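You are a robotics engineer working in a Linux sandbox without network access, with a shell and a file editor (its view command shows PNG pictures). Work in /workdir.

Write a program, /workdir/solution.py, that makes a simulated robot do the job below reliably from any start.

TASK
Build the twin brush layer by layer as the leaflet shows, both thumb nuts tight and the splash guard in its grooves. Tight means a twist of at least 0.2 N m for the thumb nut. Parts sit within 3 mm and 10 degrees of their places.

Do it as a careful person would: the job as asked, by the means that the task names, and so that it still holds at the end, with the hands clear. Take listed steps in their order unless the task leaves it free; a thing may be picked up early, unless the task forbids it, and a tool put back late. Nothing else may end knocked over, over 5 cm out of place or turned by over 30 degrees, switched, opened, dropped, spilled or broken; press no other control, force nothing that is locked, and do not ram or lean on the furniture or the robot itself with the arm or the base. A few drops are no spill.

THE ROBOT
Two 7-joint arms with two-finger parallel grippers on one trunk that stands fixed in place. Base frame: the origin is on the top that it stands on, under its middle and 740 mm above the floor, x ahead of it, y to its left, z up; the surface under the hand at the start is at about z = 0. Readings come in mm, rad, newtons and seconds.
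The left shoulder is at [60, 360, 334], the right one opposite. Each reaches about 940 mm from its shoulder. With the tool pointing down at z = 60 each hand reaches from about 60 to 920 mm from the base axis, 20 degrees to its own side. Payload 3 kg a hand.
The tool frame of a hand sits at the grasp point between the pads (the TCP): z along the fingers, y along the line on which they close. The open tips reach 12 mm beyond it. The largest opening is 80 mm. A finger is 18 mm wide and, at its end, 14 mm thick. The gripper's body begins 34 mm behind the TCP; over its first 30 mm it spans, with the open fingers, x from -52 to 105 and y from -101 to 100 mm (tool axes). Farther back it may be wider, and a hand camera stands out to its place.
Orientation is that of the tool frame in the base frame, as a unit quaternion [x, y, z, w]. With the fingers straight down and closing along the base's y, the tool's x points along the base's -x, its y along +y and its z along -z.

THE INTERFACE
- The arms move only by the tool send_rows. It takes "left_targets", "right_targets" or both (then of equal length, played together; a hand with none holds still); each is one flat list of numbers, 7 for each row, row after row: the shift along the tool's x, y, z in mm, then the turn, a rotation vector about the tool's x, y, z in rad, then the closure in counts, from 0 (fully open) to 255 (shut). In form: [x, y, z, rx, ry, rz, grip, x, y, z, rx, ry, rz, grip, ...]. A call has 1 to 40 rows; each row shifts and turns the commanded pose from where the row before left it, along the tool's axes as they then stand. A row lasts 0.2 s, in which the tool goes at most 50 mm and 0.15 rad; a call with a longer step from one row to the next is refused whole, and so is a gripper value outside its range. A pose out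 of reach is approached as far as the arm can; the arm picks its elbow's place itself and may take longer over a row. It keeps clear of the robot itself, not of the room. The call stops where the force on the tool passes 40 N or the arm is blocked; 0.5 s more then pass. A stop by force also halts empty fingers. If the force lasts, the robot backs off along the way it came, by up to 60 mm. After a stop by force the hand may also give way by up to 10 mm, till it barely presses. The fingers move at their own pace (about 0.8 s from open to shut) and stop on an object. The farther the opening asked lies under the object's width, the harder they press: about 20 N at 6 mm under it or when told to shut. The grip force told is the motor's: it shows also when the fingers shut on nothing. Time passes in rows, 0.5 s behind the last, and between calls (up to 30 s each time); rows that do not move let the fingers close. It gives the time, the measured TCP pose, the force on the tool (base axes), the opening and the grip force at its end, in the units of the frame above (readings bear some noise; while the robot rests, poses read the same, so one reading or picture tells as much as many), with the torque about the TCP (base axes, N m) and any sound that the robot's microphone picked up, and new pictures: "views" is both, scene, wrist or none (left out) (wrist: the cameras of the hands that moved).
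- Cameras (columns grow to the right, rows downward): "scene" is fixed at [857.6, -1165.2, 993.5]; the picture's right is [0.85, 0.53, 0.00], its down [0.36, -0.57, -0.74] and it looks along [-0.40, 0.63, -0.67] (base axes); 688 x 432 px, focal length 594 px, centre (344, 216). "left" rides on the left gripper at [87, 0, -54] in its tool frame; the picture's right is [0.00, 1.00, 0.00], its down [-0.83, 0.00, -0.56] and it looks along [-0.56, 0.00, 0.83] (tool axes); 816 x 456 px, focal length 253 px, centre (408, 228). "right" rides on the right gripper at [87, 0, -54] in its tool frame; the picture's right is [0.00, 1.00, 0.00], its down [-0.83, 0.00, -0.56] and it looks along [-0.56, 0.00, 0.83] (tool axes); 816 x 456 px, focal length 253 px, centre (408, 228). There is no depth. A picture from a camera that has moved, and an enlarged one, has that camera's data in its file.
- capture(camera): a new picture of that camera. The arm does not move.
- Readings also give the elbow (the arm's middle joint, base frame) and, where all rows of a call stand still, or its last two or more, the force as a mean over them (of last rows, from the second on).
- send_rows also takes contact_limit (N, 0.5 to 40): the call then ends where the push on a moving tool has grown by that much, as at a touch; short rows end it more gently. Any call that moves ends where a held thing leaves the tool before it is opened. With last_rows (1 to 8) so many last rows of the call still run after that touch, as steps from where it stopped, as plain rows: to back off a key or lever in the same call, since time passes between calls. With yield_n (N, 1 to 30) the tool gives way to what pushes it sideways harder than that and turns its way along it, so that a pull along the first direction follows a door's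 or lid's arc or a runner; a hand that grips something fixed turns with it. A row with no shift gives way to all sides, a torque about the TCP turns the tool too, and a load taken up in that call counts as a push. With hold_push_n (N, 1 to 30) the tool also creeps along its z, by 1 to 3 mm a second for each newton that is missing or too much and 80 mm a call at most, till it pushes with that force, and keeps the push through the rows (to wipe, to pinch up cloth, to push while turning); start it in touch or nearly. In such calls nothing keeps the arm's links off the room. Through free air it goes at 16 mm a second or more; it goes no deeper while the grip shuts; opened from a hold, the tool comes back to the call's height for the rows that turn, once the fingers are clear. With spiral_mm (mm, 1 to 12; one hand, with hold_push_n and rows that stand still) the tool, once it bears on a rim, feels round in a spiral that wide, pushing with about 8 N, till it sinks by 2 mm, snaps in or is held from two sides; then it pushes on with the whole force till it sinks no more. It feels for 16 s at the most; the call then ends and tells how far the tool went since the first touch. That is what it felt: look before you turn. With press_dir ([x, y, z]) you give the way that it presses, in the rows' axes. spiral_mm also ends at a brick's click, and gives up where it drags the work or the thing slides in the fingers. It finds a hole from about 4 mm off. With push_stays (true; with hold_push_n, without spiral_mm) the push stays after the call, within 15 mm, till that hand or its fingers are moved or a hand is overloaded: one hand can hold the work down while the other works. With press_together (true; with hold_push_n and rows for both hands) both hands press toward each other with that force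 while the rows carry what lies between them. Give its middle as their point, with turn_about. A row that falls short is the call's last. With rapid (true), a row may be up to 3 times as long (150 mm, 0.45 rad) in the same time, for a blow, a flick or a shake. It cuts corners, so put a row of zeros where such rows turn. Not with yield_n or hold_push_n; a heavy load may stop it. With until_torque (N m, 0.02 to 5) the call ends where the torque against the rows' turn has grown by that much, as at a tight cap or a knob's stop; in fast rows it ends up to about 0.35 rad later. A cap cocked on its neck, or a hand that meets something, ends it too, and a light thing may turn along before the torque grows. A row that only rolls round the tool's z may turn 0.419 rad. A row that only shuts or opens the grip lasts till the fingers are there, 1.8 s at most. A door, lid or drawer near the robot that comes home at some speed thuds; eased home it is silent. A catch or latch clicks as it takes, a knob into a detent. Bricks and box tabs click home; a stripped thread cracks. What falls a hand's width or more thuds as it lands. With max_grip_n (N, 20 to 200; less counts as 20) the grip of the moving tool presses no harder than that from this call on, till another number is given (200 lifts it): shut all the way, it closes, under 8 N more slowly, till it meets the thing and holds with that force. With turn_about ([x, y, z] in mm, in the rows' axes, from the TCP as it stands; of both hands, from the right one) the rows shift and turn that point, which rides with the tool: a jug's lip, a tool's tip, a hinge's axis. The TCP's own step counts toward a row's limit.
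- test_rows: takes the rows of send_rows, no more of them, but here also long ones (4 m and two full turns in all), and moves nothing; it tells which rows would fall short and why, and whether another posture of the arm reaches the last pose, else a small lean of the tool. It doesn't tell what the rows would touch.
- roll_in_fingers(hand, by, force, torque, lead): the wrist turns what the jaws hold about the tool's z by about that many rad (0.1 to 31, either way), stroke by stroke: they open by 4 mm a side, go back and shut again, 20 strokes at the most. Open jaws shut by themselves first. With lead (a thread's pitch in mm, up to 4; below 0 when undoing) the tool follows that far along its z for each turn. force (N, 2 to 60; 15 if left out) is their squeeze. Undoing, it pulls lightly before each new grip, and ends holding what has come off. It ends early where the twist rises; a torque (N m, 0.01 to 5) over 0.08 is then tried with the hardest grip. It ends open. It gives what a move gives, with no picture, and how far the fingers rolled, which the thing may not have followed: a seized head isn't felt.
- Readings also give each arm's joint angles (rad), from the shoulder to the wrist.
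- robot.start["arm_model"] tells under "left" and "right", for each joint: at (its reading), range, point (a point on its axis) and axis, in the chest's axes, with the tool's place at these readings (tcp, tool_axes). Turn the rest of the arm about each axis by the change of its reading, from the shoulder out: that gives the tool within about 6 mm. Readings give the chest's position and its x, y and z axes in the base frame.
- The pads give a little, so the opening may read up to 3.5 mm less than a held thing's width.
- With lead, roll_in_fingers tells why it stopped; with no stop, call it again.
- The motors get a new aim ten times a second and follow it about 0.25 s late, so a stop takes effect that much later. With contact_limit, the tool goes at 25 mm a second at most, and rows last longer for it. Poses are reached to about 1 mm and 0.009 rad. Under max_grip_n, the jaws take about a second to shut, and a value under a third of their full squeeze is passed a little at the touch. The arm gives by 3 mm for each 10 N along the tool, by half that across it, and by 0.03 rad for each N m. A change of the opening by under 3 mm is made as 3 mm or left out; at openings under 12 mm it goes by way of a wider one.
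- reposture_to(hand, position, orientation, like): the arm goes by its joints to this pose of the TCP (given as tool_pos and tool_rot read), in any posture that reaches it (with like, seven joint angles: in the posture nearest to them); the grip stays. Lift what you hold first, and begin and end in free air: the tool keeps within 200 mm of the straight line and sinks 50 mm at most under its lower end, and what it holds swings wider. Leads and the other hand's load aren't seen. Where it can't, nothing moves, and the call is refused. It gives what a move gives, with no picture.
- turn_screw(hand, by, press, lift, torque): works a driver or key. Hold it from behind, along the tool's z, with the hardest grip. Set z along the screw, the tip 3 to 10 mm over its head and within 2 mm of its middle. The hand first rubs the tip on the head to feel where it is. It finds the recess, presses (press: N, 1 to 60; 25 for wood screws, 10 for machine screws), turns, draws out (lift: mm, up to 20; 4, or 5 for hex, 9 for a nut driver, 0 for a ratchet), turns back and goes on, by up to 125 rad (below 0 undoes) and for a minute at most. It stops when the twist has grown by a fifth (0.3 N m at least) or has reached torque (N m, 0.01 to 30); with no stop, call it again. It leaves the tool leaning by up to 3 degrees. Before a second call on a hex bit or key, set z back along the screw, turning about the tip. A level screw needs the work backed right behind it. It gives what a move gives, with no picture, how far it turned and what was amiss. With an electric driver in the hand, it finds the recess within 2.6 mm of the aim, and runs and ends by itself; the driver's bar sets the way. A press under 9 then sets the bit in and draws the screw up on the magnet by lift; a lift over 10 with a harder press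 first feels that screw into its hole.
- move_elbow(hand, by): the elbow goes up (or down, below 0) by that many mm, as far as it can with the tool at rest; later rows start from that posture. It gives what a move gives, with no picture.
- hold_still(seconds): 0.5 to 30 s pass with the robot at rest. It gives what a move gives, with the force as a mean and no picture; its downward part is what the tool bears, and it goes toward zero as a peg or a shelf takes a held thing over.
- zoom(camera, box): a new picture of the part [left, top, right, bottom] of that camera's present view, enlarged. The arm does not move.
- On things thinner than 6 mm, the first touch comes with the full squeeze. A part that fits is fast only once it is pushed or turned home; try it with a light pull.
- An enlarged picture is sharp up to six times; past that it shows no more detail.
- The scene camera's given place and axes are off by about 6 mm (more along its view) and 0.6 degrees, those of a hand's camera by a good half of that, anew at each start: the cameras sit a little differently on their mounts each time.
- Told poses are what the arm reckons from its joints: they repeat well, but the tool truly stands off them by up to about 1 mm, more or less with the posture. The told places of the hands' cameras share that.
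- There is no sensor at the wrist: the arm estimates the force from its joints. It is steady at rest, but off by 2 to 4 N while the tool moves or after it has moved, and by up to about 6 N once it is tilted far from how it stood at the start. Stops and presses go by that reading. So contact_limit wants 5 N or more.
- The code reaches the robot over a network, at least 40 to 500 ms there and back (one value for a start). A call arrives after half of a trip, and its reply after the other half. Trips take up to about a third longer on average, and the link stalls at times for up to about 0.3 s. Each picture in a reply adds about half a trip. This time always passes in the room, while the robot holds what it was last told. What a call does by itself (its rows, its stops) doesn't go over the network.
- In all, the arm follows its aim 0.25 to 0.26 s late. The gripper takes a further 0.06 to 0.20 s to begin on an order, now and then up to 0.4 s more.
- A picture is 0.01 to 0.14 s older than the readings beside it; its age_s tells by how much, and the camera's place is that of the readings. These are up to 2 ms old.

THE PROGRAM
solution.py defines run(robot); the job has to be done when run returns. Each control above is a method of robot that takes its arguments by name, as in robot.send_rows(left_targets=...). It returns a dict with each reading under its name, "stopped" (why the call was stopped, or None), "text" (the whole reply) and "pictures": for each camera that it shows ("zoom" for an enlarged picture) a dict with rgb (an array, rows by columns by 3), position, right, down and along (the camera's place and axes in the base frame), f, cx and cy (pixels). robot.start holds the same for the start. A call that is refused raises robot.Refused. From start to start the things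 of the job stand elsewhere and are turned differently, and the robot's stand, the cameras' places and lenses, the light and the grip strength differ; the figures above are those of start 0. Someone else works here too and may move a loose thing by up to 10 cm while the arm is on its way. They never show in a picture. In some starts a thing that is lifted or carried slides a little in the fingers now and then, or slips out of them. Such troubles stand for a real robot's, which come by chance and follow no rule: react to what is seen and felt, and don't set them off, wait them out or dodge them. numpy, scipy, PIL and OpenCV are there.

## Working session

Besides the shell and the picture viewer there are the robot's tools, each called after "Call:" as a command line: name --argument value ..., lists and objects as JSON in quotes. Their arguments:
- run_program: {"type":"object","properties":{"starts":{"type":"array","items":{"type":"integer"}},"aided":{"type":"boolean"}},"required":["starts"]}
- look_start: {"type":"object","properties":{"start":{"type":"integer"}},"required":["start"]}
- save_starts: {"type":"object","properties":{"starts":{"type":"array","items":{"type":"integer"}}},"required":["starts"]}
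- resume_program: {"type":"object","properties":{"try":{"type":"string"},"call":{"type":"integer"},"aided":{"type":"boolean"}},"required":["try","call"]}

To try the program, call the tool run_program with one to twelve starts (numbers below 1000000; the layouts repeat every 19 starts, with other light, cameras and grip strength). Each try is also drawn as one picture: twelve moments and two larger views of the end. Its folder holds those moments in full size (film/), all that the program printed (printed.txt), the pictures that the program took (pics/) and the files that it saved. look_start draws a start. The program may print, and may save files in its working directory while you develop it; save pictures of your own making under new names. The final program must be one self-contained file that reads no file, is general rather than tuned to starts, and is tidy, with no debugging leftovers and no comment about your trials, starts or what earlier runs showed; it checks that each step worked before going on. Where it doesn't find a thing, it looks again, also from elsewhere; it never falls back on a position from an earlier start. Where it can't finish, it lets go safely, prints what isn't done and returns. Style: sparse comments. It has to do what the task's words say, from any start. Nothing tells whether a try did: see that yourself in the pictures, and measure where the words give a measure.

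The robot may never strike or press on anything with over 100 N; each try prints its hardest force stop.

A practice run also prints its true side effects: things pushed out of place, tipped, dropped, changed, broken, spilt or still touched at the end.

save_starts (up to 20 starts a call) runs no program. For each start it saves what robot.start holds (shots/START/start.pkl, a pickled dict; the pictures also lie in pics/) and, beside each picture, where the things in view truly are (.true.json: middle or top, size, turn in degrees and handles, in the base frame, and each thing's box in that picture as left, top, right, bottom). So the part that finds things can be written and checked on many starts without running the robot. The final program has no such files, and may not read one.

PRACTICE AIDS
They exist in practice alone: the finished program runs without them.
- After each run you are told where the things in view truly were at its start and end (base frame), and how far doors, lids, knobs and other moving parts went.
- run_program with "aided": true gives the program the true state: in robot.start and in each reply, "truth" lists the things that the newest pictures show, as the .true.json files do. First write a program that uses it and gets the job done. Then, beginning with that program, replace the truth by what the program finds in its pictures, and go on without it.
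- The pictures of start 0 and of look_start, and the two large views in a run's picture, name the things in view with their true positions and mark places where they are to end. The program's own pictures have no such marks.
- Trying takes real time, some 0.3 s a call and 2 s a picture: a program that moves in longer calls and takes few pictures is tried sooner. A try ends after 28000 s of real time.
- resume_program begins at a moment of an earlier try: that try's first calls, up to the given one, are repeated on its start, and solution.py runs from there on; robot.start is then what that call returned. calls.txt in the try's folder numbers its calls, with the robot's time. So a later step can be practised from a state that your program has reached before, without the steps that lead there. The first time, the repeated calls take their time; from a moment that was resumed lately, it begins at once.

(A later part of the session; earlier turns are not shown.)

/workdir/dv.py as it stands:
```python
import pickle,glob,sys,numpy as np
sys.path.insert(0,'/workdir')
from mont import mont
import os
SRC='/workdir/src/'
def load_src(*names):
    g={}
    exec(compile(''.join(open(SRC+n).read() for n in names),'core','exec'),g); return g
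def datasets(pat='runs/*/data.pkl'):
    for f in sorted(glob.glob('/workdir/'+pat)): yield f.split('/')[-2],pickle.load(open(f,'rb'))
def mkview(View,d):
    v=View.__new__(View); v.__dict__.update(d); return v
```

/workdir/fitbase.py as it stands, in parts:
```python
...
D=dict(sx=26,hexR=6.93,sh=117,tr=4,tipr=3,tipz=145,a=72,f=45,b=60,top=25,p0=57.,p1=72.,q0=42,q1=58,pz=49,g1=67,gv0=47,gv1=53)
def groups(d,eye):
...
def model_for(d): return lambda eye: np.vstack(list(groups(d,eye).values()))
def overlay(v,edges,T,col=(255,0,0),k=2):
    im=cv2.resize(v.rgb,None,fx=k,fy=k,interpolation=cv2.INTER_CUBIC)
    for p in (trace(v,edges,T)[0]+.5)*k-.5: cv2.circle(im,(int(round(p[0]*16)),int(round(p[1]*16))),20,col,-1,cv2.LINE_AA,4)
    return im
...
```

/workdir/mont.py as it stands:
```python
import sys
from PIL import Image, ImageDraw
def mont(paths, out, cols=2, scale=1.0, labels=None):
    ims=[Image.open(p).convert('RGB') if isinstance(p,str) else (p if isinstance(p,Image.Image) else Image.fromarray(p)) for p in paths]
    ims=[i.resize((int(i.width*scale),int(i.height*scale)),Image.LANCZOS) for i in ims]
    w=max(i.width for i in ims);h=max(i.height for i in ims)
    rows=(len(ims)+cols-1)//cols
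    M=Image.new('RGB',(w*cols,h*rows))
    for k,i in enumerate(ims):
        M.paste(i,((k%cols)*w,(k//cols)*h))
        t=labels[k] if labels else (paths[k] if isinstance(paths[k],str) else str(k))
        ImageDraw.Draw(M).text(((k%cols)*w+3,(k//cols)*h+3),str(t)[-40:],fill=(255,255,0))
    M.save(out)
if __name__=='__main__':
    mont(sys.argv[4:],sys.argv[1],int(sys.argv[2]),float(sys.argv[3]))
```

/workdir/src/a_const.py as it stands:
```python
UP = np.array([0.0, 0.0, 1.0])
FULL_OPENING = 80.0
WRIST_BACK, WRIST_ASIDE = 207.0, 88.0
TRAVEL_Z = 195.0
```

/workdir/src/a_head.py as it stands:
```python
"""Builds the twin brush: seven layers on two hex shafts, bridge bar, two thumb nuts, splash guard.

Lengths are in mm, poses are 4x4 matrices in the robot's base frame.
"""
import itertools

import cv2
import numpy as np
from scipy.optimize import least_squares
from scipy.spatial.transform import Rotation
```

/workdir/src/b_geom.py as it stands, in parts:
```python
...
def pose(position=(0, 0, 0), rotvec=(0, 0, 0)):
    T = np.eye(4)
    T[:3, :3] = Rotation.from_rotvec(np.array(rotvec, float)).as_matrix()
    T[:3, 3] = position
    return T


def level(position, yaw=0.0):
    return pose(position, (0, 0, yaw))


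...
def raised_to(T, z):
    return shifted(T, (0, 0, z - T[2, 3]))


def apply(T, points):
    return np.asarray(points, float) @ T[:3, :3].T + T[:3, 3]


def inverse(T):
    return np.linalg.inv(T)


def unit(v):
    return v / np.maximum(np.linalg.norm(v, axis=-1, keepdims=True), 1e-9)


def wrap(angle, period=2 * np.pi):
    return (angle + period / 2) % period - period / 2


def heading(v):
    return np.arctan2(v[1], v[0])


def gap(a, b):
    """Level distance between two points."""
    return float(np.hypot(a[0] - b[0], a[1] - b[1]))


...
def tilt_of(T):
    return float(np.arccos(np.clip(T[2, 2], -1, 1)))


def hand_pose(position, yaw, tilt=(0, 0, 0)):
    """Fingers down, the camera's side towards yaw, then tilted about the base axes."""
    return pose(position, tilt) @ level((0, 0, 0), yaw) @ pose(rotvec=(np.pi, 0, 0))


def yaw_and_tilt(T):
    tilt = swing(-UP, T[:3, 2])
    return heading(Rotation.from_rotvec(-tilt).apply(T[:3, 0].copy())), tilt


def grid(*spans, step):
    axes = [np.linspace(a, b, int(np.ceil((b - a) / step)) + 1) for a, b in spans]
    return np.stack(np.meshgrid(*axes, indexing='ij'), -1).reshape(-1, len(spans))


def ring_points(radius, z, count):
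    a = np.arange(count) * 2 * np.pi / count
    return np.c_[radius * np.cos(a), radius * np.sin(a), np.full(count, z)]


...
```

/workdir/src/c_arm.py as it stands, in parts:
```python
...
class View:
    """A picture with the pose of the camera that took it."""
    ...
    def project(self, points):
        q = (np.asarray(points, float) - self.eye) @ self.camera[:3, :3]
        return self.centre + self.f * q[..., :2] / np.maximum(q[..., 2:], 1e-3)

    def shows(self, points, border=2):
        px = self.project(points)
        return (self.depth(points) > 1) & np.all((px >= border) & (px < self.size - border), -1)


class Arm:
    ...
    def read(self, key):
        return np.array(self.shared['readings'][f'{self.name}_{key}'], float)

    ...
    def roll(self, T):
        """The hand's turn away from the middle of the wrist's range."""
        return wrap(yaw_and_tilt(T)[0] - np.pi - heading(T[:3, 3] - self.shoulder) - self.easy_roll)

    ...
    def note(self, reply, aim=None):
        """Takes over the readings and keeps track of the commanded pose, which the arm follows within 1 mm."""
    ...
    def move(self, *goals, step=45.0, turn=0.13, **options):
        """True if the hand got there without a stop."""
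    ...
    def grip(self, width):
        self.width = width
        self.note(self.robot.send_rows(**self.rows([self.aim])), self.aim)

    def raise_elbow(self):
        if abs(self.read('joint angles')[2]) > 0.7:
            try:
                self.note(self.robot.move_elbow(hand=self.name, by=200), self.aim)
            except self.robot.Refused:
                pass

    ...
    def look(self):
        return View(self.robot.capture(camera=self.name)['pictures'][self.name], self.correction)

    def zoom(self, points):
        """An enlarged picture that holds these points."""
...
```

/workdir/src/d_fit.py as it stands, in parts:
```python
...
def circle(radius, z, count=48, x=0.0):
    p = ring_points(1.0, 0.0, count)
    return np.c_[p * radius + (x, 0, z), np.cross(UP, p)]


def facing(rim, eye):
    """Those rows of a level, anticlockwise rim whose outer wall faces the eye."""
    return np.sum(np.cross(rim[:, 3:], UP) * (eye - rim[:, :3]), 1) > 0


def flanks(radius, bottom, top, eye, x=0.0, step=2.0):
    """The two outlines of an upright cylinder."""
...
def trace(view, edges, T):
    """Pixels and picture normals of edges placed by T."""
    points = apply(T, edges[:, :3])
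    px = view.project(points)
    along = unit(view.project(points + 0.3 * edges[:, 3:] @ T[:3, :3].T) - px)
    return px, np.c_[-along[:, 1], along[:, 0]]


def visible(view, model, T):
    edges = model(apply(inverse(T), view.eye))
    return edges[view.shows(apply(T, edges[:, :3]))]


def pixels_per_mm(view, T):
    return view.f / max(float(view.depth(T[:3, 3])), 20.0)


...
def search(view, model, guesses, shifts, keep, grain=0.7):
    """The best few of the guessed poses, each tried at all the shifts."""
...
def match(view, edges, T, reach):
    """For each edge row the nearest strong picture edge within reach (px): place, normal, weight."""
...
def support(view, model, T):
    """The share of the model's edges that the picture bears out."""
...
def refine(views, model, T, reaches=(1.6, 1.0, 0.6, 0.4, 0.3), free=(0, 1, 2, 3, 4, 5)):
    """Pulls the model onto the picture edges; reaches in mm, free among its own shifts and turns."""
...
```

View /workdir/v/a.png

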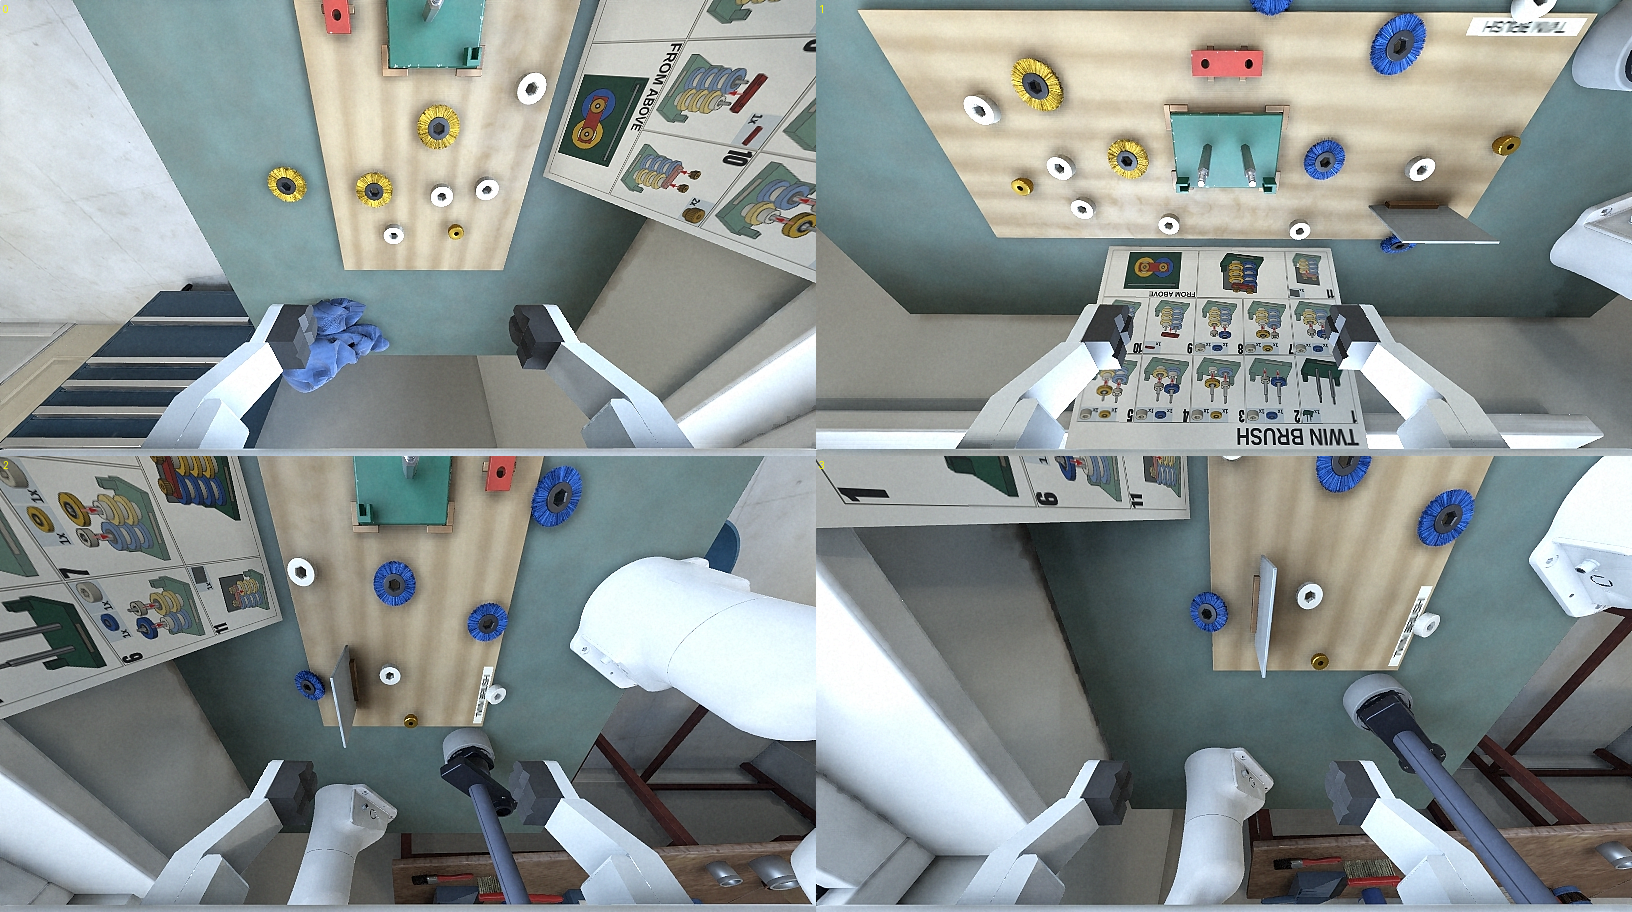

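```bash
cd /workdir; cat > src/dev_phys.py <<'E'
import pickle, time
def run(robot):
    shared={'readings':robot.start}; t0=time.time()
    L,R=Arm(robot,'left',shared),Arm(robot,'right',shared)
    truth=robot.start['truth']
    bar=[t for t in truth if t['name']=='bridge bar'][0]
    B=level((427.8,-251.0,0),np.radians(-45))
    data={}
    def keep(name,v): data[name]=v.__dict__; pickle.dump(data,open('phys.pkl','wb'))
    def at(u,v,z,yaw): return hand_pose(apply(B,(u,v,z)),np.radians(yaw-45))
    def mv(a,*g,**o):
        if not a.move(*g,**o): print('short',g[-1][:3,3].round(),a.pose[:3,3].round(1),a.shared['readings']['stopped'])
    def snd():
        t=shared['readings']['text']; print('   |',[l for l in t.split('\n') if 'sound' in l.lower() or 'thud' in l.lower() or 'hear' in l.lower()])
    mv(L,raised_to(L.pose,400),hand_pose((280,260,420),np.pi))
    mv(R,raised_to(R.pose,330),at(0,0,210,180)); R.raise_elbow()
    truth=robot.capture(camera='scene')['truth']
    easy=[t for t in truth if t['tilt']==0 and gap(t['centre'],R.shoulder)>290 and t['centre'][0]>300 and gap(t['centre'],(283,35))>170]
    hp=lambda T:apply(T,grid((-35,35),(-35,35),(0,0),step=100))
    for k,(name,s) in enumerate([('blue',-1),('spacer',1),('spacer',-1),('yellow',1)]):
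        t=[t for t in easy if t['name'].startswith(name)][0]; easy.remove(t)
        c=np.array(t['centre']); dia=t['size'][1]
        y=heading(c-R.shoulder)+np.pi+0.3
        if gap(c,B[:3,3])<140: y=np.radians(135)
        G=hand_pose(c+(0,0,7),y)
        R.width=dia+14
        mv(R,raised_to(G,195),raised_to(G,90)); keep('pre%d'%k,R.zoom(c+grid((-42,42),(-42,42),(5,5),step=100)))
        mv(R,raised_to(G,45),G); keep('low%d'%k,R.look())
        R.grip(dia-8); print(name,'opening',R.opening,R.read('finger_force'))
        g=R.pose; P=level(c,np.radians(t['yaw'])); H=inverse(g)@P
        mv(R,raised_to(G,195)); keep('held%d'%k,R.zoom(hp(R.pose@H))); print('lifted',R.opening)
        opts=[B@level((26*s,0,0),j*np.pi/3)@inverse(H) for j in range(6)]
        T=min(opts,key=lambda T:abs(wrap(yaw_and_tilt(T)[0]-np.radians(135))))
        mv(R,raised_to(T,195),raised_to(T,165)); keep('over%d'%k,R.look())
        mv(R,raised_to(T,115),step=10,contact_limit=10); print('down',R.pose[:3,3],R.read('ft_force')); keep('on%d'%k,R.look())
        R.grip(dia+12); snd()
        mv(R,raised_to(T,195)); snd()
        r=robot.capture(camera='right'); print([ (q['centre'],q['yaw']) for q in r['truth'] if gap(q['centre'],B[:3,3])<40])
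    c=np.array(bar['centre']); G=hand_pose(c+(0,0,4),np.radians(135)); R.width=45
    mv(R,raised_to(G,195),raised_to(G,60),G); R.grip(15); print('bar',R.opening)
    T=at(0,0,195,180); mv(R,raised_to(G,195),T); keep('barheld',R.look())
    mv(R,raised_to(T,160)); mv(R,raised_to(T,120),step=10,contact_limit=10); print('bar down',R.pose[:3,3]); R.grip(45); mv(R,T)
    keep('baron',R.zoom(apply(B,grid((-60,60),(-40,40),(110,150),step=200))))
    mv(R,at(330,30,195,180))
    r=robot.capture(camera='right'); print([q for q in r['truth'] if 'nut' in q['name']])
    t=[q for q in r['truth'] if 'nut' in q['name']][0]
    c=np.array(t['centre']); G=hand_pose(c+(0,0,9),np.radians(135)); R.width=42
    mv(R,raised_to(G,195),raised_to(G,80)); keep('prenut',R.zoom(c+grid((-25,25),(-25,25),(5,5),step=100)))
    mv(R,G); R.grip(15); print('nut',R.opening)
    T=at(26,0,195,180); mv(R,raised_to(G,195),T); keep('nutheld',R.zoom(hp(R.pose@pose((0,0,5)))))
    mv(R,raised_to(T,170)); mv(R,raised_to(T,150),step=4,contact_limit=6); print('nut down',R.pose[:3,3]); keep('nuton',R.look())
    for i in range(3):
        r=robot.roll_in_fingers(hand='right',by=31,force=15,torque=0.3,lead=1.25); R.note(r); print(r['text']); keep('roll%d'%i,R.look())
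    print('real',time.time()-t0,shared['readings']['time'])
E
cd src; cat a_head.py a_const.py b_geom.py c_arm.py d_fit.py dev_phys.py > ../solution.py
```

```text
(no output)
```

Call:
run_program --starts '[4]' --aided true

```text
start 4: the program crashed; ended at 90 s after 70 calls; force stops 0; side effects: none; picture: runs/010_start4/film.png
truly, at the start (base frame, mm): blue brush ring middle [203.0, -193.0, 16.0], turned 90.0 degrees; spacer middle [626.0, -404.0, 16.0], turned 176.0 degrees; yellow brush ring middle [441.0, -570.0, 7.0], turned 141.0 degrees; spacer middle [438.0, -59.0, 16.0], turned 157.0 degrees; blue brush ring middle [339.0, -134.0, 16.0], turned -23.0 degrees; spacer middle [590.0, -226.0, 16.0], turned 152.0 degrees; yellow brush ring middle [544.0, -340.0, 16.0], turned -12.0 degrees; spacer middle [244.0, -23.0, 16.0], turned -72.0 degrees; blue brush ring middle [270.0, -341.0, 10.0], turned 111.0 degrees; spacer middle [667.0, -346.0, 16.0], turned -167.0 degrees; yellow brush ring middle [544.0, -474.0, 16.0], turned 10.0 degrees; spacer middle [78.0, -126.0, 13.0], turned -173.0 degrees; blue brush ring middle [327.0, 95.0, 15.0], turned 128.0 degrees; spacer middle [624.0, -514.0, 16.0], turned -106.0 degrees; bridge bar middle [357.0, -322.0, 21.0], turned -45.0 degrees; splash guard middle [283.0, 35.0, 59.0], turned -45.0 degrees
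truly, at the end (base frame, mm): blue brush ring middle [203.0, -193.0, 16.0], turned 90.0 degrees; spacer middle [446.0, -269.0, 32.0], turned 135.0 degrees; yellow brush ring middle [446.0, -270.0, 46.0], turned 135.0 degrees; spacer middle [409.0, -232.0, 46.0], turned 77.0 degrees; blue brush ring middle [410.0, -232.0, 32.0], turned -105.0 degrees; spacer middle [590.0, -226.0, 16.0], turned 152.0 degrees; yellow brush ring middle [544.0, -340.0, 16.0], turned -12.0 degrees; spacer middle [244.0, -23.0, 16.0], turned -72.0 degrees; blue brush ring middle [270.0, -341.0, 10.0], turned 111.0 degrees; spacer middle [667.0, -346.0, 16.0], turned -167.0 degrees; yellow brush ring middle [544.0, -474.0, 16.0], turned 10.0 degrees; spacer middle [78.0, -126.0, 13.0], turned -173.0 degrees; blue brush ring middle [327.0, 95.0, 15.0], turned 128.0 degrees; spacer middle [624.0, -514.0, 16.0], turned -106.0 degrees; bridge bar middle [428.0, -251.0, 126.0], turned -45.0 degrees; splash guard middle [283.0, 35.0, 59.0], turned -45.0 degrees
blue opening 57.0 24.8
lifted 57.0
down [ 409.4 -232.6  115.1] [0.1 1.1 0. ]
   | []
   | []
[([410.0, -232.0, 32.0], -105.0)]
spacer opening 33.8 25.6
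lifted 33.8
down [ 445.8 -268.9  114.8] [0.1 0.3 0.9]
   | []
   | []
[([446.0, -269.0, 32.0], 135.0), ([410.0, -232.0, 32.0], -105.0)]
spacer opening 33.8 25.7
lifted 33.8
down [ 408.7 -232.5  114.8] [-0.4  0.5  0.9]
   | []
   | []
[([446.0, -269.0, 32.0], 135.0), ([409.0, -232.0, 46.0], 77.0), ([410.0, -232.0, 32.0], -105.0)]
yellow opening 56.6 20.7
lifted 56.6
down [ 446.1 -269.1  114.8] [-0.4 -1.9  0.9]
   | []
   | []
[([446.0, -269.0, 32.0], 135.0), ([446.0, -270.0, 46.0], 135.0), ([409.0, -232.0, 46.0], 77.0), ([410.0, -232.0, 32.0], -105.0)]
bar 25.5
short [ 428. -251.  120.] [ 428.5 -251.1  131.1] stopped in row 4 (right hand): the force on the tool changed by as much as was asked; the commanded pose now lies on the row's line, as far along as the tool got
bar down [ 428.5 -251.1  131.1]
[]
Traceback (most recent call last):
  File "solution.py", line 465, in run
    t=[q for q in r['truth'] if 'nut' in q['name']][0]
      ~~~~~~~~~~~~~~~~~~~~~~~~~~~~~~~~~~~~~~~~~~~~~^^^
IndexError: list index out of range
```

```bash
cd /workdir; cat > /tmp/s.py <<'E'
from dv import *
d=pickle.load(open('runs/010_start4/phys.pkl','rb'))
mont([d[k]['rgb'] for k in ('pre0','low0','held0','over0','held1','on1','barheld','baron')],'v/a.png',2,1)
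E
PYTHONPATH=. python3 /tmp/s.py; tail -12 runs/010_start4/calls.txt | cut -c1-200
```

```text
59 74.8 s capture
60 77.9 s send_rows
61 79.0 s send_rows
62 81.9 s send_rows
63 82.0 s capture
64 83.0 s send_rows
65 85.3 s send_rows
66 86.3 s send_rows
67 87.4 s send_rows
68 87.6 s zoom
69 90.1 s send_rows
70 90.2 s capture
```

View /workdir/v/a.png

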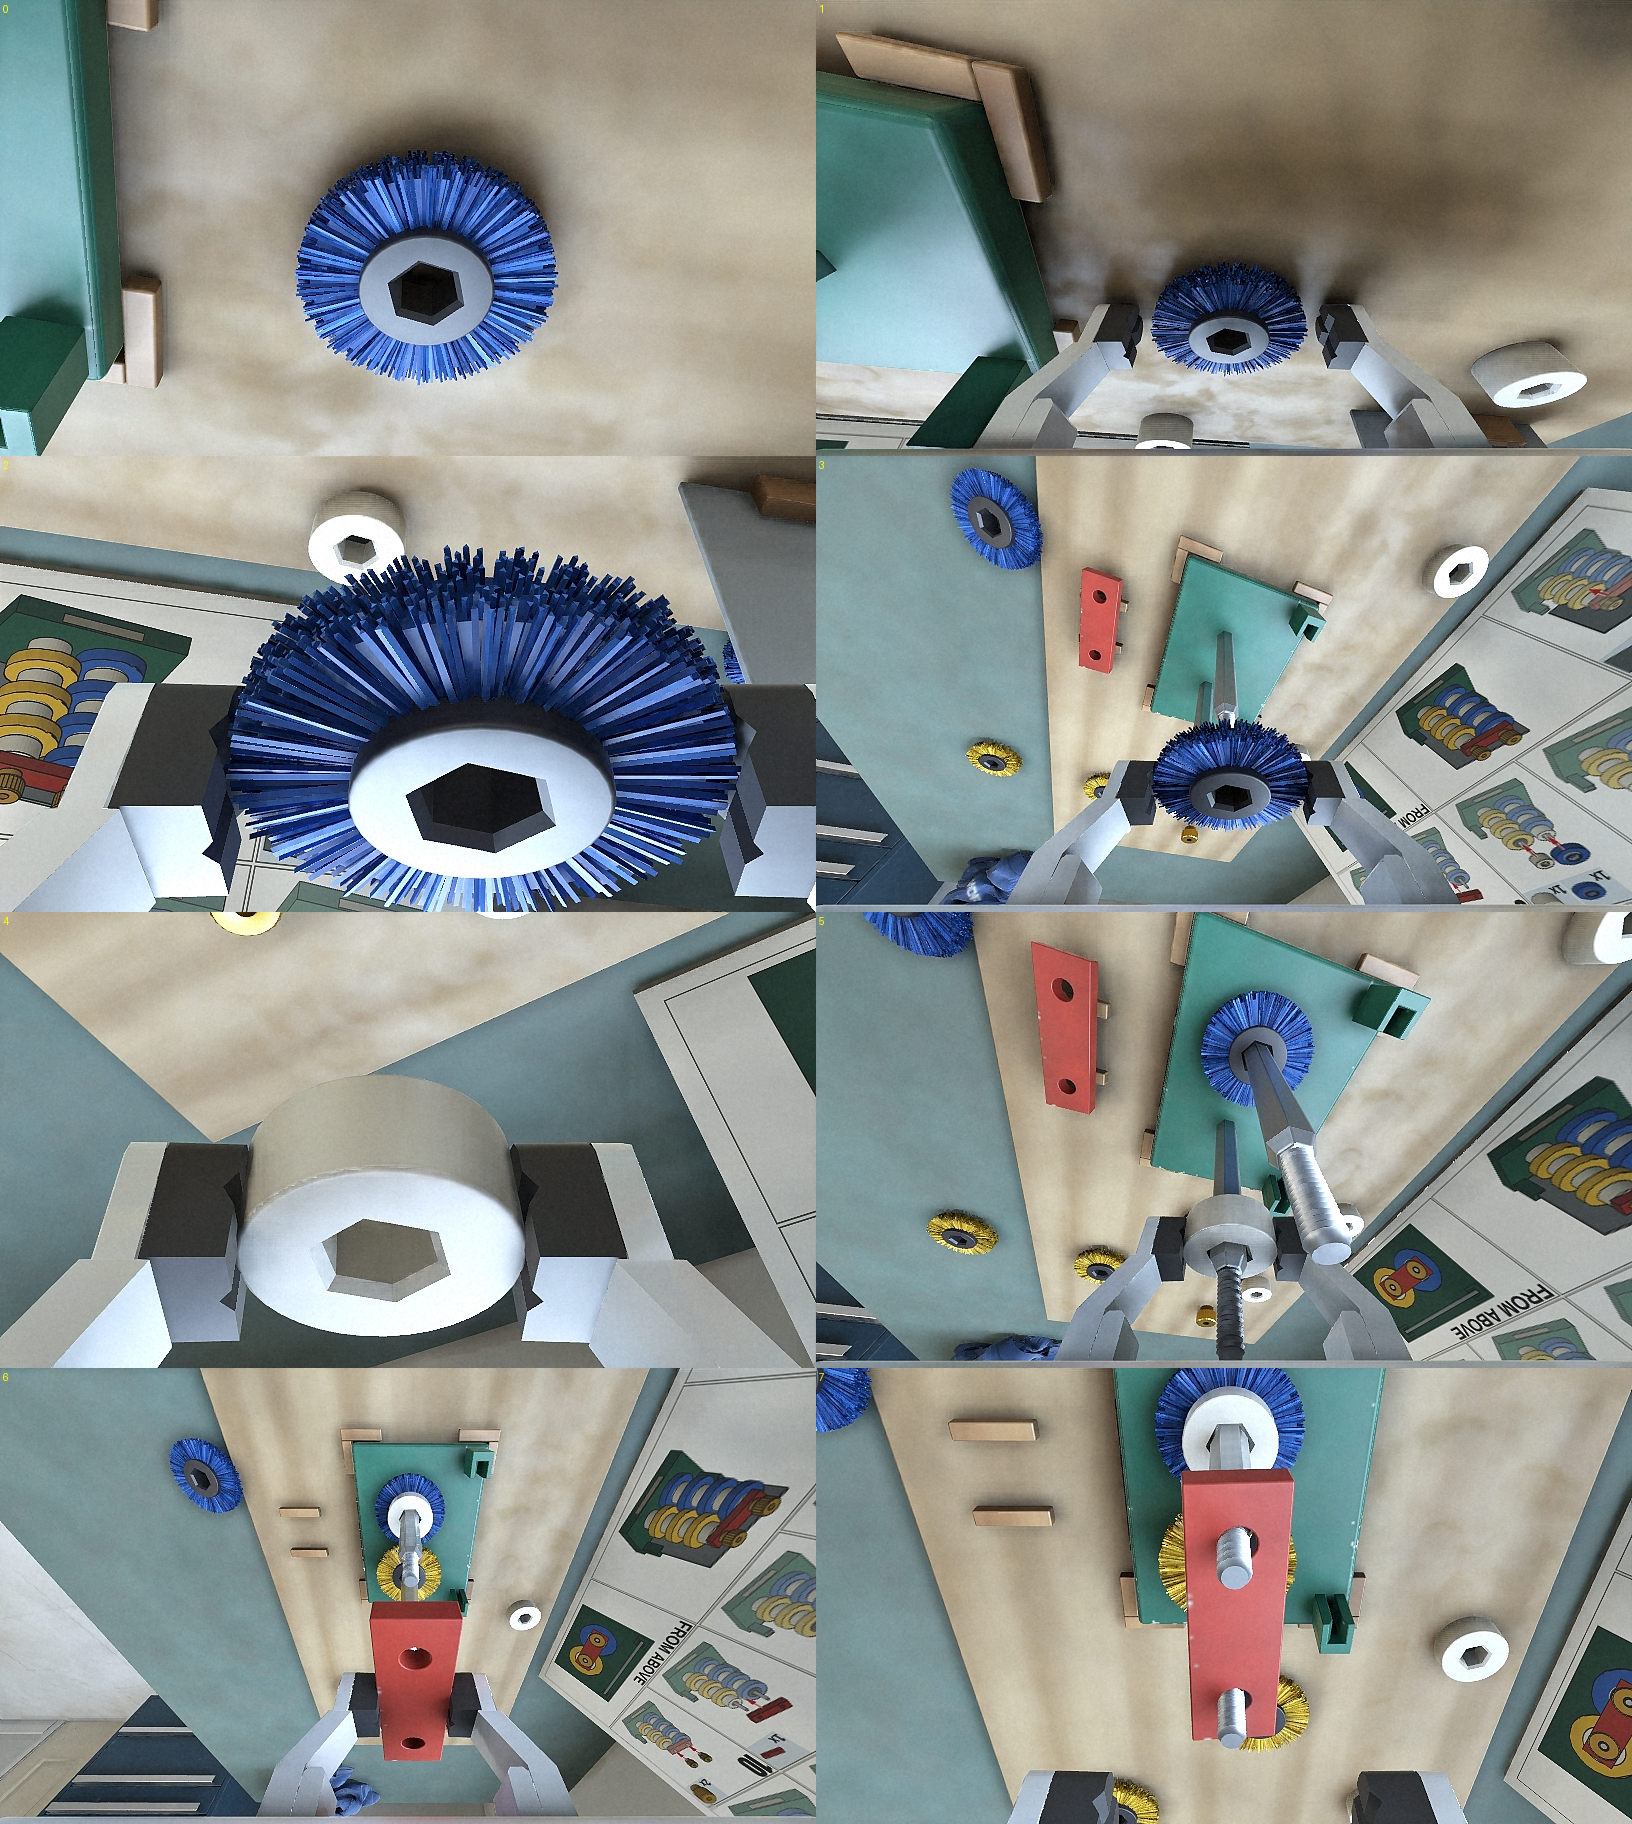

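```bash
cd /workdir; cat > fitdisc.py <<'E'
from dv import *
import cv2
g=load_src('a_head.py','a_const.py','b_geom.py','c_arm.py','d_fit.py'); globals().update(g)
from fitbase import overlay
def hexagon(r,z):
    c=ring_points(r,z,6); k=np.array([.2,.35,.5,.65,.8])[:,None]
    return np.vstack([np.c_[a+k*(b-a),np.tile(unit(b-a),(5,1))] for a,b in zip(c,np.roll(c,-1,0))])
def spacer(d):
    def m(eye):
        f=facing(circle(17,7),eye)
        return np.vstack([hexagon(d['R1'],7),hexagon(d['R2'],d['z2']),circle(d['rf'],d['zf'])[~f],circle(d['rn'],d['zn'])[f],circle(d['rb'],d['zb'])[f],flanks(17,-5,5,eye)])
    return m
def ring(d):
    def m(eye):
        f=facing(circle(15,7),eye)
        return np.vstack([hexagon(d['R1'],7),hexagon(d['R2'],d['z2']),circle(d['rf'],d['zf'])[~f],circle(d['rn'],d['zn'])[f]])
    return m
def fitdims(S,D,model_for,keys,reaches=(1.5,1,.7,.5,.4,.3)):
    for it,reach in enumerate(reaches):
        rows=[];mis=[]
        for s in S:
            v=s[0]; s[1]=T=refine([v],model_for(D),s[1],(reach,reach))
            eye=apply(inverse(T),v.eye); e=model_for(D)(eye)
            t,nr,w=match(v,e,T,max(2,reach*pixels_per_mm(v,T))); w=np.sqrt(w*v.shows(apply(T,e[:,:3])))
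            f=lambda d,T:np.sum((trace(v,model_for(d)(eye),T)[0]-t)*nr,1)
            r=f(D,T); w=w/np.sqrt(1+(r/(reach*.3*pixels_per_mm(v,T)))**2)
            try: Jd=np.array([(f({**D,k:D[k]+1e-3},T)-r)/1e-3 for k in keys]).T*w[:,None]
            except ValueError: continue
            Jp=np.array([(f(D,T@pose(x[:3],x[3:]))-r)/1e-5 for x in np.eye(6)*1e-5]).T*w[:,None]
            Pj=lambda A:A-Jp@np.linalg.lstsq(Jp,A,rcond=None)[0]
            rows.append(Pj(Jd));mis.append(Pj(r*w))
        J=np.vstack(rows);r=np.concatenate(mis)
        dx=-np.linalg.solve(J.T@J+np.eye(len(keys))*3,J.T@r)
        for k,x in zip(keys,dx): D[k]+=x
        print(reach,r.std().round(3),{k:round(float(x),2) for k,x in D.items()})
if __name__=='__main__':
    Ds=dict(R1=9,R2=7.7,z2=5.5,rf=16.7,zf=6.7,rn=16.4,zn=6.9,rb=16.7,zb=-6.7)
    Dr=dict(R1=9,R2=7.7,z2=5.5,rf=14.7,zf=6.7,rn=14.4,zn=6.9)
    SS=[];SR=[]
    for n,d in datasets():
        for i in range(7):
            p=d.get('part%d'%i)
            if p and p['truth']['tilt']==0 and p['truth']['name'][0] in 'sby':
                t=p['truth']; v=mkview(View,p); T=level(t['centre'],np.radians(t['yaw']+30))
                sp=t['name'][0]=='s'
                T=search(v,spacer(Ds) if sp else ring(Dr),[T],grid((-8,8),(-8,8),(0,0),step=.7),1)[0]
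                (SS if sp else SR).append([v,T,n,t])
    d=pickle.load(open('runs/010_start4/phys.pkl','rb'))
    for k,(c,y) in enumerate((((339,-134,16),-23),((626,-404,16),176),((438,-59,16),157),((544,-474,16),10))):
        pass
    print(len(SS),len(SR))
    fitdims(SS,Ds,spacer,list(Ds)); Dr.update({k:Ds[k] for k in('R1','R2','z2')})
    fitdims(SR,Dr,ring,[k for k in Dr if k!='R1'])
    for S,m in((SS,spacer(Ds)),(SR,ring(Dr))):
        for v,T,n,t in S: print(n,t['name'][:3],(T[:3,3]-t['centre']).round(1),np.degrees(tilt_of(T)).round(1),np.degrees(wrap(heading(T[:3,0])-np.radians(t['yaw']+30),np.pi/3)).round(1),round(support(v,m,T),2))
    mont([overlay(v,visible(v,m,T),T)[150:760,450:1180] for S,m in((SS,spacer(Ds)),(SR,ring(Dr))) for v,T,n,t in S[:6:3]],'v/a.png',2,1)
E
python3 fitdisc.py
```

```text
16 13
1.5 1.123 {'R1': 8.61, 'R2': 7.32, 'z2': 5.2, 'rf': 16.96, 'zf': 6.77, 'rn': 17.0, 'zn': 6.33, 'rb': 16.92, 'zb': -6.53}
1 0.509 {'R1': 8.56, 'R2': 7.25, 'z2': 4.99, 'rf': 16.96, 'zf': 6.76, 'rn': 17.04, 'zn': 5.85, 'rb': 17.0, 'zb': -6.45}
0.7 0.36 {'R1': 8.51, 'R2': 7.24, 'z2': 4.87, 'rf': 16.94, 'zf': 6.65, 'rn': 17.02, 'zn': 5.65, 'rb': 17.01, 'zb': -6.44}
0.5 0.285 {'R1': 8.46, 'R2': 7.23, 'z2': 4.8, 'rf': 16.93, 'zf': 6.54, 'rn': 17.01, 'zn': 5.6, 'rb': 17.02, 'zb': -6.5}
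0.4 0.245 {'R1': 8.42, 'R2': 7.22, 'z2': 4.73, 'rf': 16.93, 'zf': 6.41, 'rn': 17.0, 'zn': 5.61, 'rb': 17.02, 'zb': -6.58}
0.3 0.202 {'R1': 8.39, 'R2': 7.21, 'z2': 4.69, 'rf': 16.94, 'zf': 6.29, 'rn': 17.0, 'zn': 5.66, 'rb': 17.04, 'zb': -6.65}
1.5 0.961 {'R1': 8.39, 'R2': 7.18, 'z2': 4.45, 'rf': 14.55, 'zf': 5.92, 'rn': 14.35, 'zn': 6.14}
1 0.639 {'R1': 8.39, 'R2': 7.16, 'z2': 4.65, 'rf': 14.35, 'zf': 6.36, 'rn': 14.2, 'zn': 5.55}
0.7 0.478 {'R1': 8.39, 'R2': 7.16, 'z2': 4.78, 'rf': 14.23, 'zf': 6.67, 'rn': 14.08, 'zn': 5.29}
0.5 0.359 {'R1': 8.39, 'R2': 7.18, 'z2': 4.81, 'rf': 14.18, 'zf': 6.81, 'rn': 14.04, 'zn': 5.15}
0.4 0.305 {'R1': 8.39, 'R2': 7.19, 'z2': 4.84, 'rf': 14.14, 'zf': 6.93, 'rn': 14.01, 'zn': 5.07}
0.3 0.249 {'R1': 8.39, 'R2': 7.19, 'z2': 4.85, 'rf': 14.12, 'zf': 6.98, 'rn': 13.99, 'zn': 5.02}
009_start1 spa [1.  2.2 1.9] 1.7 0.4 0.86
009_start1 spa [2.4 2.1 1.4] 1.6 -0.2 0.84
009_start13 spa [-5.1 -3.8  5.6] 1.6 -0.2 0.89
009_start13 spa [-4.8  0.1  6.2] 0.7 0.4 0.79
009_start16 spa [-3.1 -9.5  6.5] 0.9 1.4 0.28
009_start16 spa [-2.  -9.9  6.9] 2.0 0.4 0.85
009_start16 spa [-7.7 -5.4  6.6] 2.1 0.5 0.86
009_start4 spa [-1.  -0.8  5.5] 1.5 -0.4 0.88
009_start4 spa [-0.4  2.7  5.5] 1.3 -0.6 0.85
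009_start5 spa [-3.2  3.9  5.2] 1.4 0.4 0.39
009_start5 spa [-0.6  3.7  5.1] 1.6 0.1 0.89
009_start5 spa [-2.2  4.1  5.5] 1.7 -0.6 0.89
009_start5 spa [0.3 3.8 5.1] 1.6 -0.5 0.88
009_start9 spa [-0.9 -4.1 13.5] 2.5 0.4 0.6
009_start9 spa [-1.1 -4.4 14. ] 1.8 -0.7 0.82
009_start9 spa [-3.8 -1.3 13.7] 1.7 -0.3 0.82
009_start1 blu [1.3 1.2 1.7] 2.2 0.3 0.75
009_start1 yel [-0.1 -0.2  4.2] 3.7 -0.2 0.82
009_start13 blu [-5.3 -4.2  8.3] 2.6 0.2 0.8
009_start13 blu [-4.2 -2.6 -1.7] 12.0 1.9 0.34
009_start13 yel [-3.6  0.2 10.4] 4.2 -0.2 0.88
009_start16 yel [-7.2 -6.1  6.6] 1.9 -0.2 0.84
009_start4 blu [ 1.4 -0.   9.4] 2.4 0.2 0.73
009_start4 yel [-1.7  2.6  8.9] 3.1 -0.2 0.78
009_start5 blu [-3.7  2.7  8.1] 3.3 0.1 0.86
009_start5 blu [-0.5  3.9  7.5] 2.8 -0.3 0.84
009_start5 yel [-0.9  4.5  7.5] 2.3 -0.1 0.83
009_start9 blu [ 1.  -6.4 16.5] 3.8 -1.2 0.64
009_start9 blu [-0.7 -6.  15.3] 3.2 0.3 0.77
```

View /workdir/v/a.png

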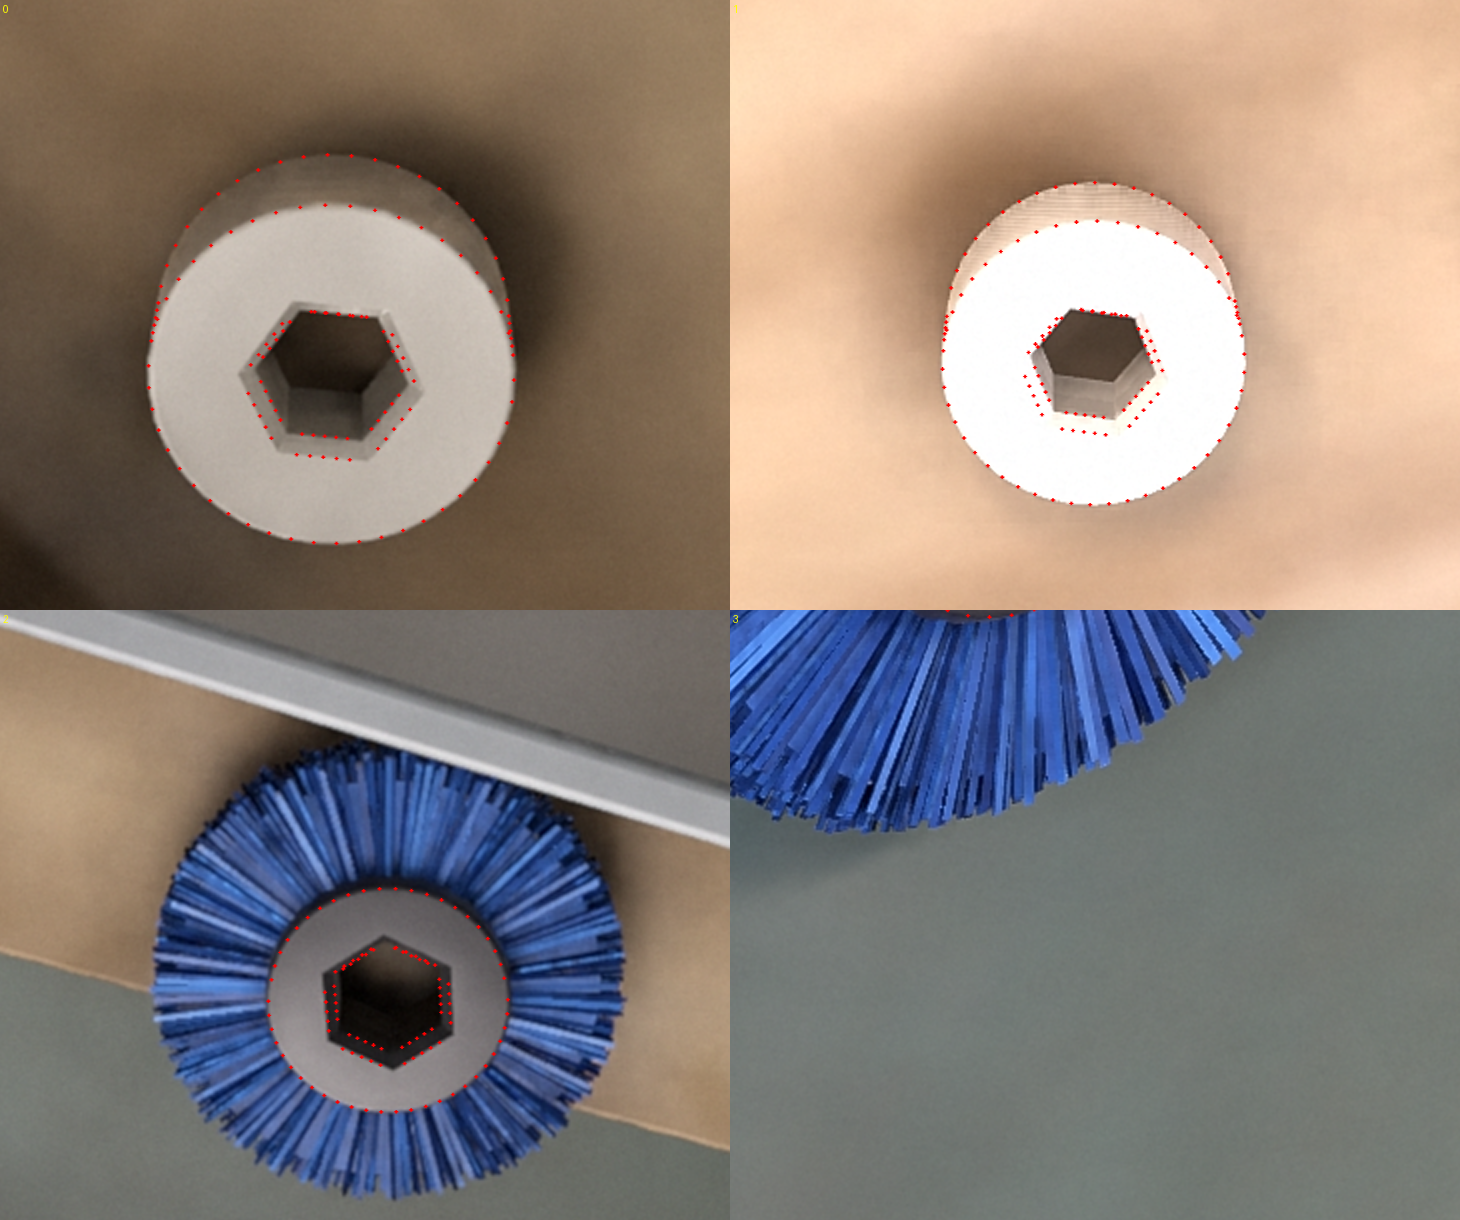

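```bash
cd /workdir; cat > ba.py <<'E'
from fitbase import *
D,S=pickle.load(open('basefit.pkl','rb')); S=dict(S)
def model(eye):
    G=groups(D,eye); return np.vstack([v for k,v in G.items() if k!='plate'])
ANCH=np.array([(-26,0,145),(26,0,145),(-26,0,60),(26,0,60),(-65,50,49),(65,50,49)],float)
out={}
for n,d in datasets():
    vs=[mkview(View,d['base%d'%i]) for i in range(6)]
    Ts=[refine([v],model,T,(.6,.4,.3)) for v,T in zip(vs,S[n])]
    for usef,use in ((1,range(6)),(0,range(6)),(0,(0,1,2))):
        def cams(x): return [v.told@pose(x[:3],x[3:6]) for v in vs]
        def f(x):
            B=level(x[6:9],x[9]); r=[]
            for i in use:
                v,T=vs[i],Ts[i]
                a=apply(inverse(v.camera)@T,ANCH); b=apply(inverse(cams(x)[i])@B,ANCH)
                r.append(((a[:,:2]/a[:,2:]-(1+usef*x[10])*b[:,:2]/b[:,2:])*a[:,2:]).ravel()/0.4)
            return np.r_[np.concatenate(r),x[:3]/[3,3,6],x[3:6]/0.007,x[10]/0.05,(x[8]-2)/(100 if len(use)>3 else .3)]
        x=least_squares(f,np.r_[np.zeros(6),d['B'][:3,3],-np.pi/4,0],x_scale='jac').x
        print(n,usef,len(use),'corr',x[:3].round(1),np.degrees(x[3:6]).round(2),'base',x[6:9].round(1),np.degrees(x[9]).round(2),'f',x[10].round(4),'rms',(0.4*f(x)[:-8].std()).round(2))
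        if len(use)==6 and not usef: out[n]=x
pickle.dump(out,open('ba.pkl','wb'))
E
python3 ba.py
```

```text
009_start1 1 6 corr [ 1.1  0.4 -6. ] [0.11 0.14 0.12] base [ 392.6 -284.9    1.4] -45.32 f 0.002 rms 0.1
009_start1 0 6 corr [ 1.1  0.3 -5.6] [0.1  0.14 0.12] base [ 392.6 -284.9    1.4] -45.32 f 0.0 rms 0.11
009_start1 0 3 corr [ 1.1  0.7 -6.1] [0.13 0.14 0.07] base [ 392.6 -285.     2. ] -45.28 f 0.0 rms 0.09
009_start13 1 6 corr [-3.1  2.   1.2] [ 0.28 -0.22  0.12] base [ 427.9 -252.6    1. ] -44.98 f 0.002 rms 0.29
009_start13 0 6 corr [-3.1  2.   1.6] [ 0.27 -0.23  0.12] base [ 427.9 -252.6    1. ] -44.99 f 0.0 rms 0.29
009_start13 0 3 corr [-3.3  2.9  0.4] [ 0.4  -0.14  0.01] base [ 427.8 -252.6    2. ] -44.99 f 0.0 rms 0.08
009_start16 1 6 corr [1.  4.6 3.6] [0.06 0.09 0.36] base [ 427.6 -252.2    0.8] -44.94 f 0.0031 rms 0.14
009_start16 0 6 corr [1.  4.6 4.3] [0.04 0.09 0.37] base [ 427.6 -252.2    0.8] -44.95 f 0.0 rms 0.15
009_start16 0 3 corr [0.8 5.2 3.4] [0.02 0.21 0.1 ] base [ 427.6 -252.2    2. ] -44.66 f 0.0 rms 0.12
009_start4 1 6 corr [-2.2 -0.1 -1.2] [0.14 0.02 0.13] base [ 429.3 -251.1    1. ] -45.24 f 0.0056 rms 0.12
009_start4 0 6 corr [-2.2 -0.1 -0.1] [0.12 0.02 0.15] base [ 429.3 -251.1    1. ] -45.26 f 0.0 rms 0.13
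009_start4 0 3 corr [-2.   0.8 -1. ] [ 0.21 -0.02  0.07] base [ 429.3 -251.     2. ] -45.22 f 0.0 rms 0.1
009_start5 1 6 corr [-3.2 -2.9 -2.4] [ 0.27  0.06 -0.27] base [ 4.262e+02 -2.506e+02  2.000e-01] -45.02 f 0.0012 rms 0.15
009_start5 0 6 corr [-3.2 -2.9 -2.1] [ 0.27  0.06 -0.27] base [ 4.262e+02 -2.506e+02  2.000e-01] -45.02 f 0.0 rms 0.15
009_start5 0 3 corr [-2.6 -1.9 -3.6] [ 0.26 -0.17 -0.01] base [ 426.2 -250.6    2. ] -45.35 f 0.0 rms 0.12
009_start9 1 6 corr [ 1.2 -3.7  5.9] [ 0.02 -0.05 -0.1 ] base [ 427.3 -252.3    0.9] -44.83 f 0.006 rms 0.14
009_start9 0 6 corr [ 1.2 -3.8  7.1] [ 0.01 -0.05 -0.09] base [ 427.3 -252.3    0.9] -44.85 f 0.0 rms 0.15
009_start9 0 3 corr [ 1.3 -2.8  6.1] [ 0.09 -0.05 -0.07] base [ 427.3 -252.2    2. ] -44.87 f 0.0 rms 0.1
```

```bash
cd /workdir; cat > src/e_see.py <<'E'
# ---------------------------------------------------------------- finding things by colour

class Plan:
    """A picture redrawn as seen from straight above, true to scale at the height z of the frame."""

    def __init__(self, view, frame, across, along, z, step):
        u, v = np.meshgrid(np.arange(*across, step), np.arange(*along, step))
        self.step, self.local = step, np.dstack([u, v, np.full(u.shape, float(z))])
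        self.points = apply(frame, self.local)
        self.seen = view.shows(self.points, 0)
        self.rgb = cv2.remap(view.rgb.astype(np.float32), view.project(self.points).astype(np.float32), None, cv2.INTER_LINEAR)
        r, g, b = np.log(self.rgb + 6).transpose(2, 0, 1)
        self.colour = np.dstack([r - g, g - b, g])

    def mean(self, values, inner, outer):
        """Mean over a ring round each place, and the share of that ring which is in the picture."""
        r = np.hypot(*np.mgrid[(slice(-int(outer / self.step), int(outer / self.step) + 1),) * 2]) * self.step
        kernel = ((r >= inner) & (r <= outer)).astype(np.float32)
        total, share = (cv2.filter2D(np.float32(a * self.seen), -1, kernel / kernel.sum(), borderType=cv2.BORDER_CONSTANT)
                        for a in (values, 1))
        return total / np.maximum(share, 0.6)

    def peaks(self, score, least, apart):
        score, found = score.copy(), []
        while score.max() > least:
            at = np.unravel_index(score.argmax(), score.shape)
            found.append((float(score[at]), self.points[at]))
            score[np.linalg.norm(self.points - self.points[at], axis=2) < apart] = -np.inf
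        return found


E
cat > /tmp/s.py <<'E'
from dv import *
import cv2
globals().update(load_src('a_head.py','a_const.py','b_geom.py','c_arm.py','d_fit.py','e_see.py'))
ims=[]
for s in range(19):
    st=pickle.load(open(f'shots/{s}/start.pkl','rb')); v=View(st['pictures']['scene'])
    P=Plan(v,np.eye(4),(0,900),(-800,500),25,4)
    rg,gb,_=P.colour.transpose(2,0,1)
    green=np.minimum(-rg,3*gb+0.3)
    sc=P.mean(np.clip(green,-.1,.8),0,50)
    pk=P.peaks(sc,0.0,120)[:3]
    print(s,[(round(a,2),p[:2].round().tolist()) for a,p in pk])
    ims.append(P.rgb.astype(np.uint8))
mont(ims,'v/a.png',7,1)
E
PYTHONPATH=. python3 /tmp/s.py
```

```text
Traceback (most recent call last):
  File "/tmp/s.py", line 2, in <module>
    import cv2
ModuleNotFoundError: No module named 'cv2'
```

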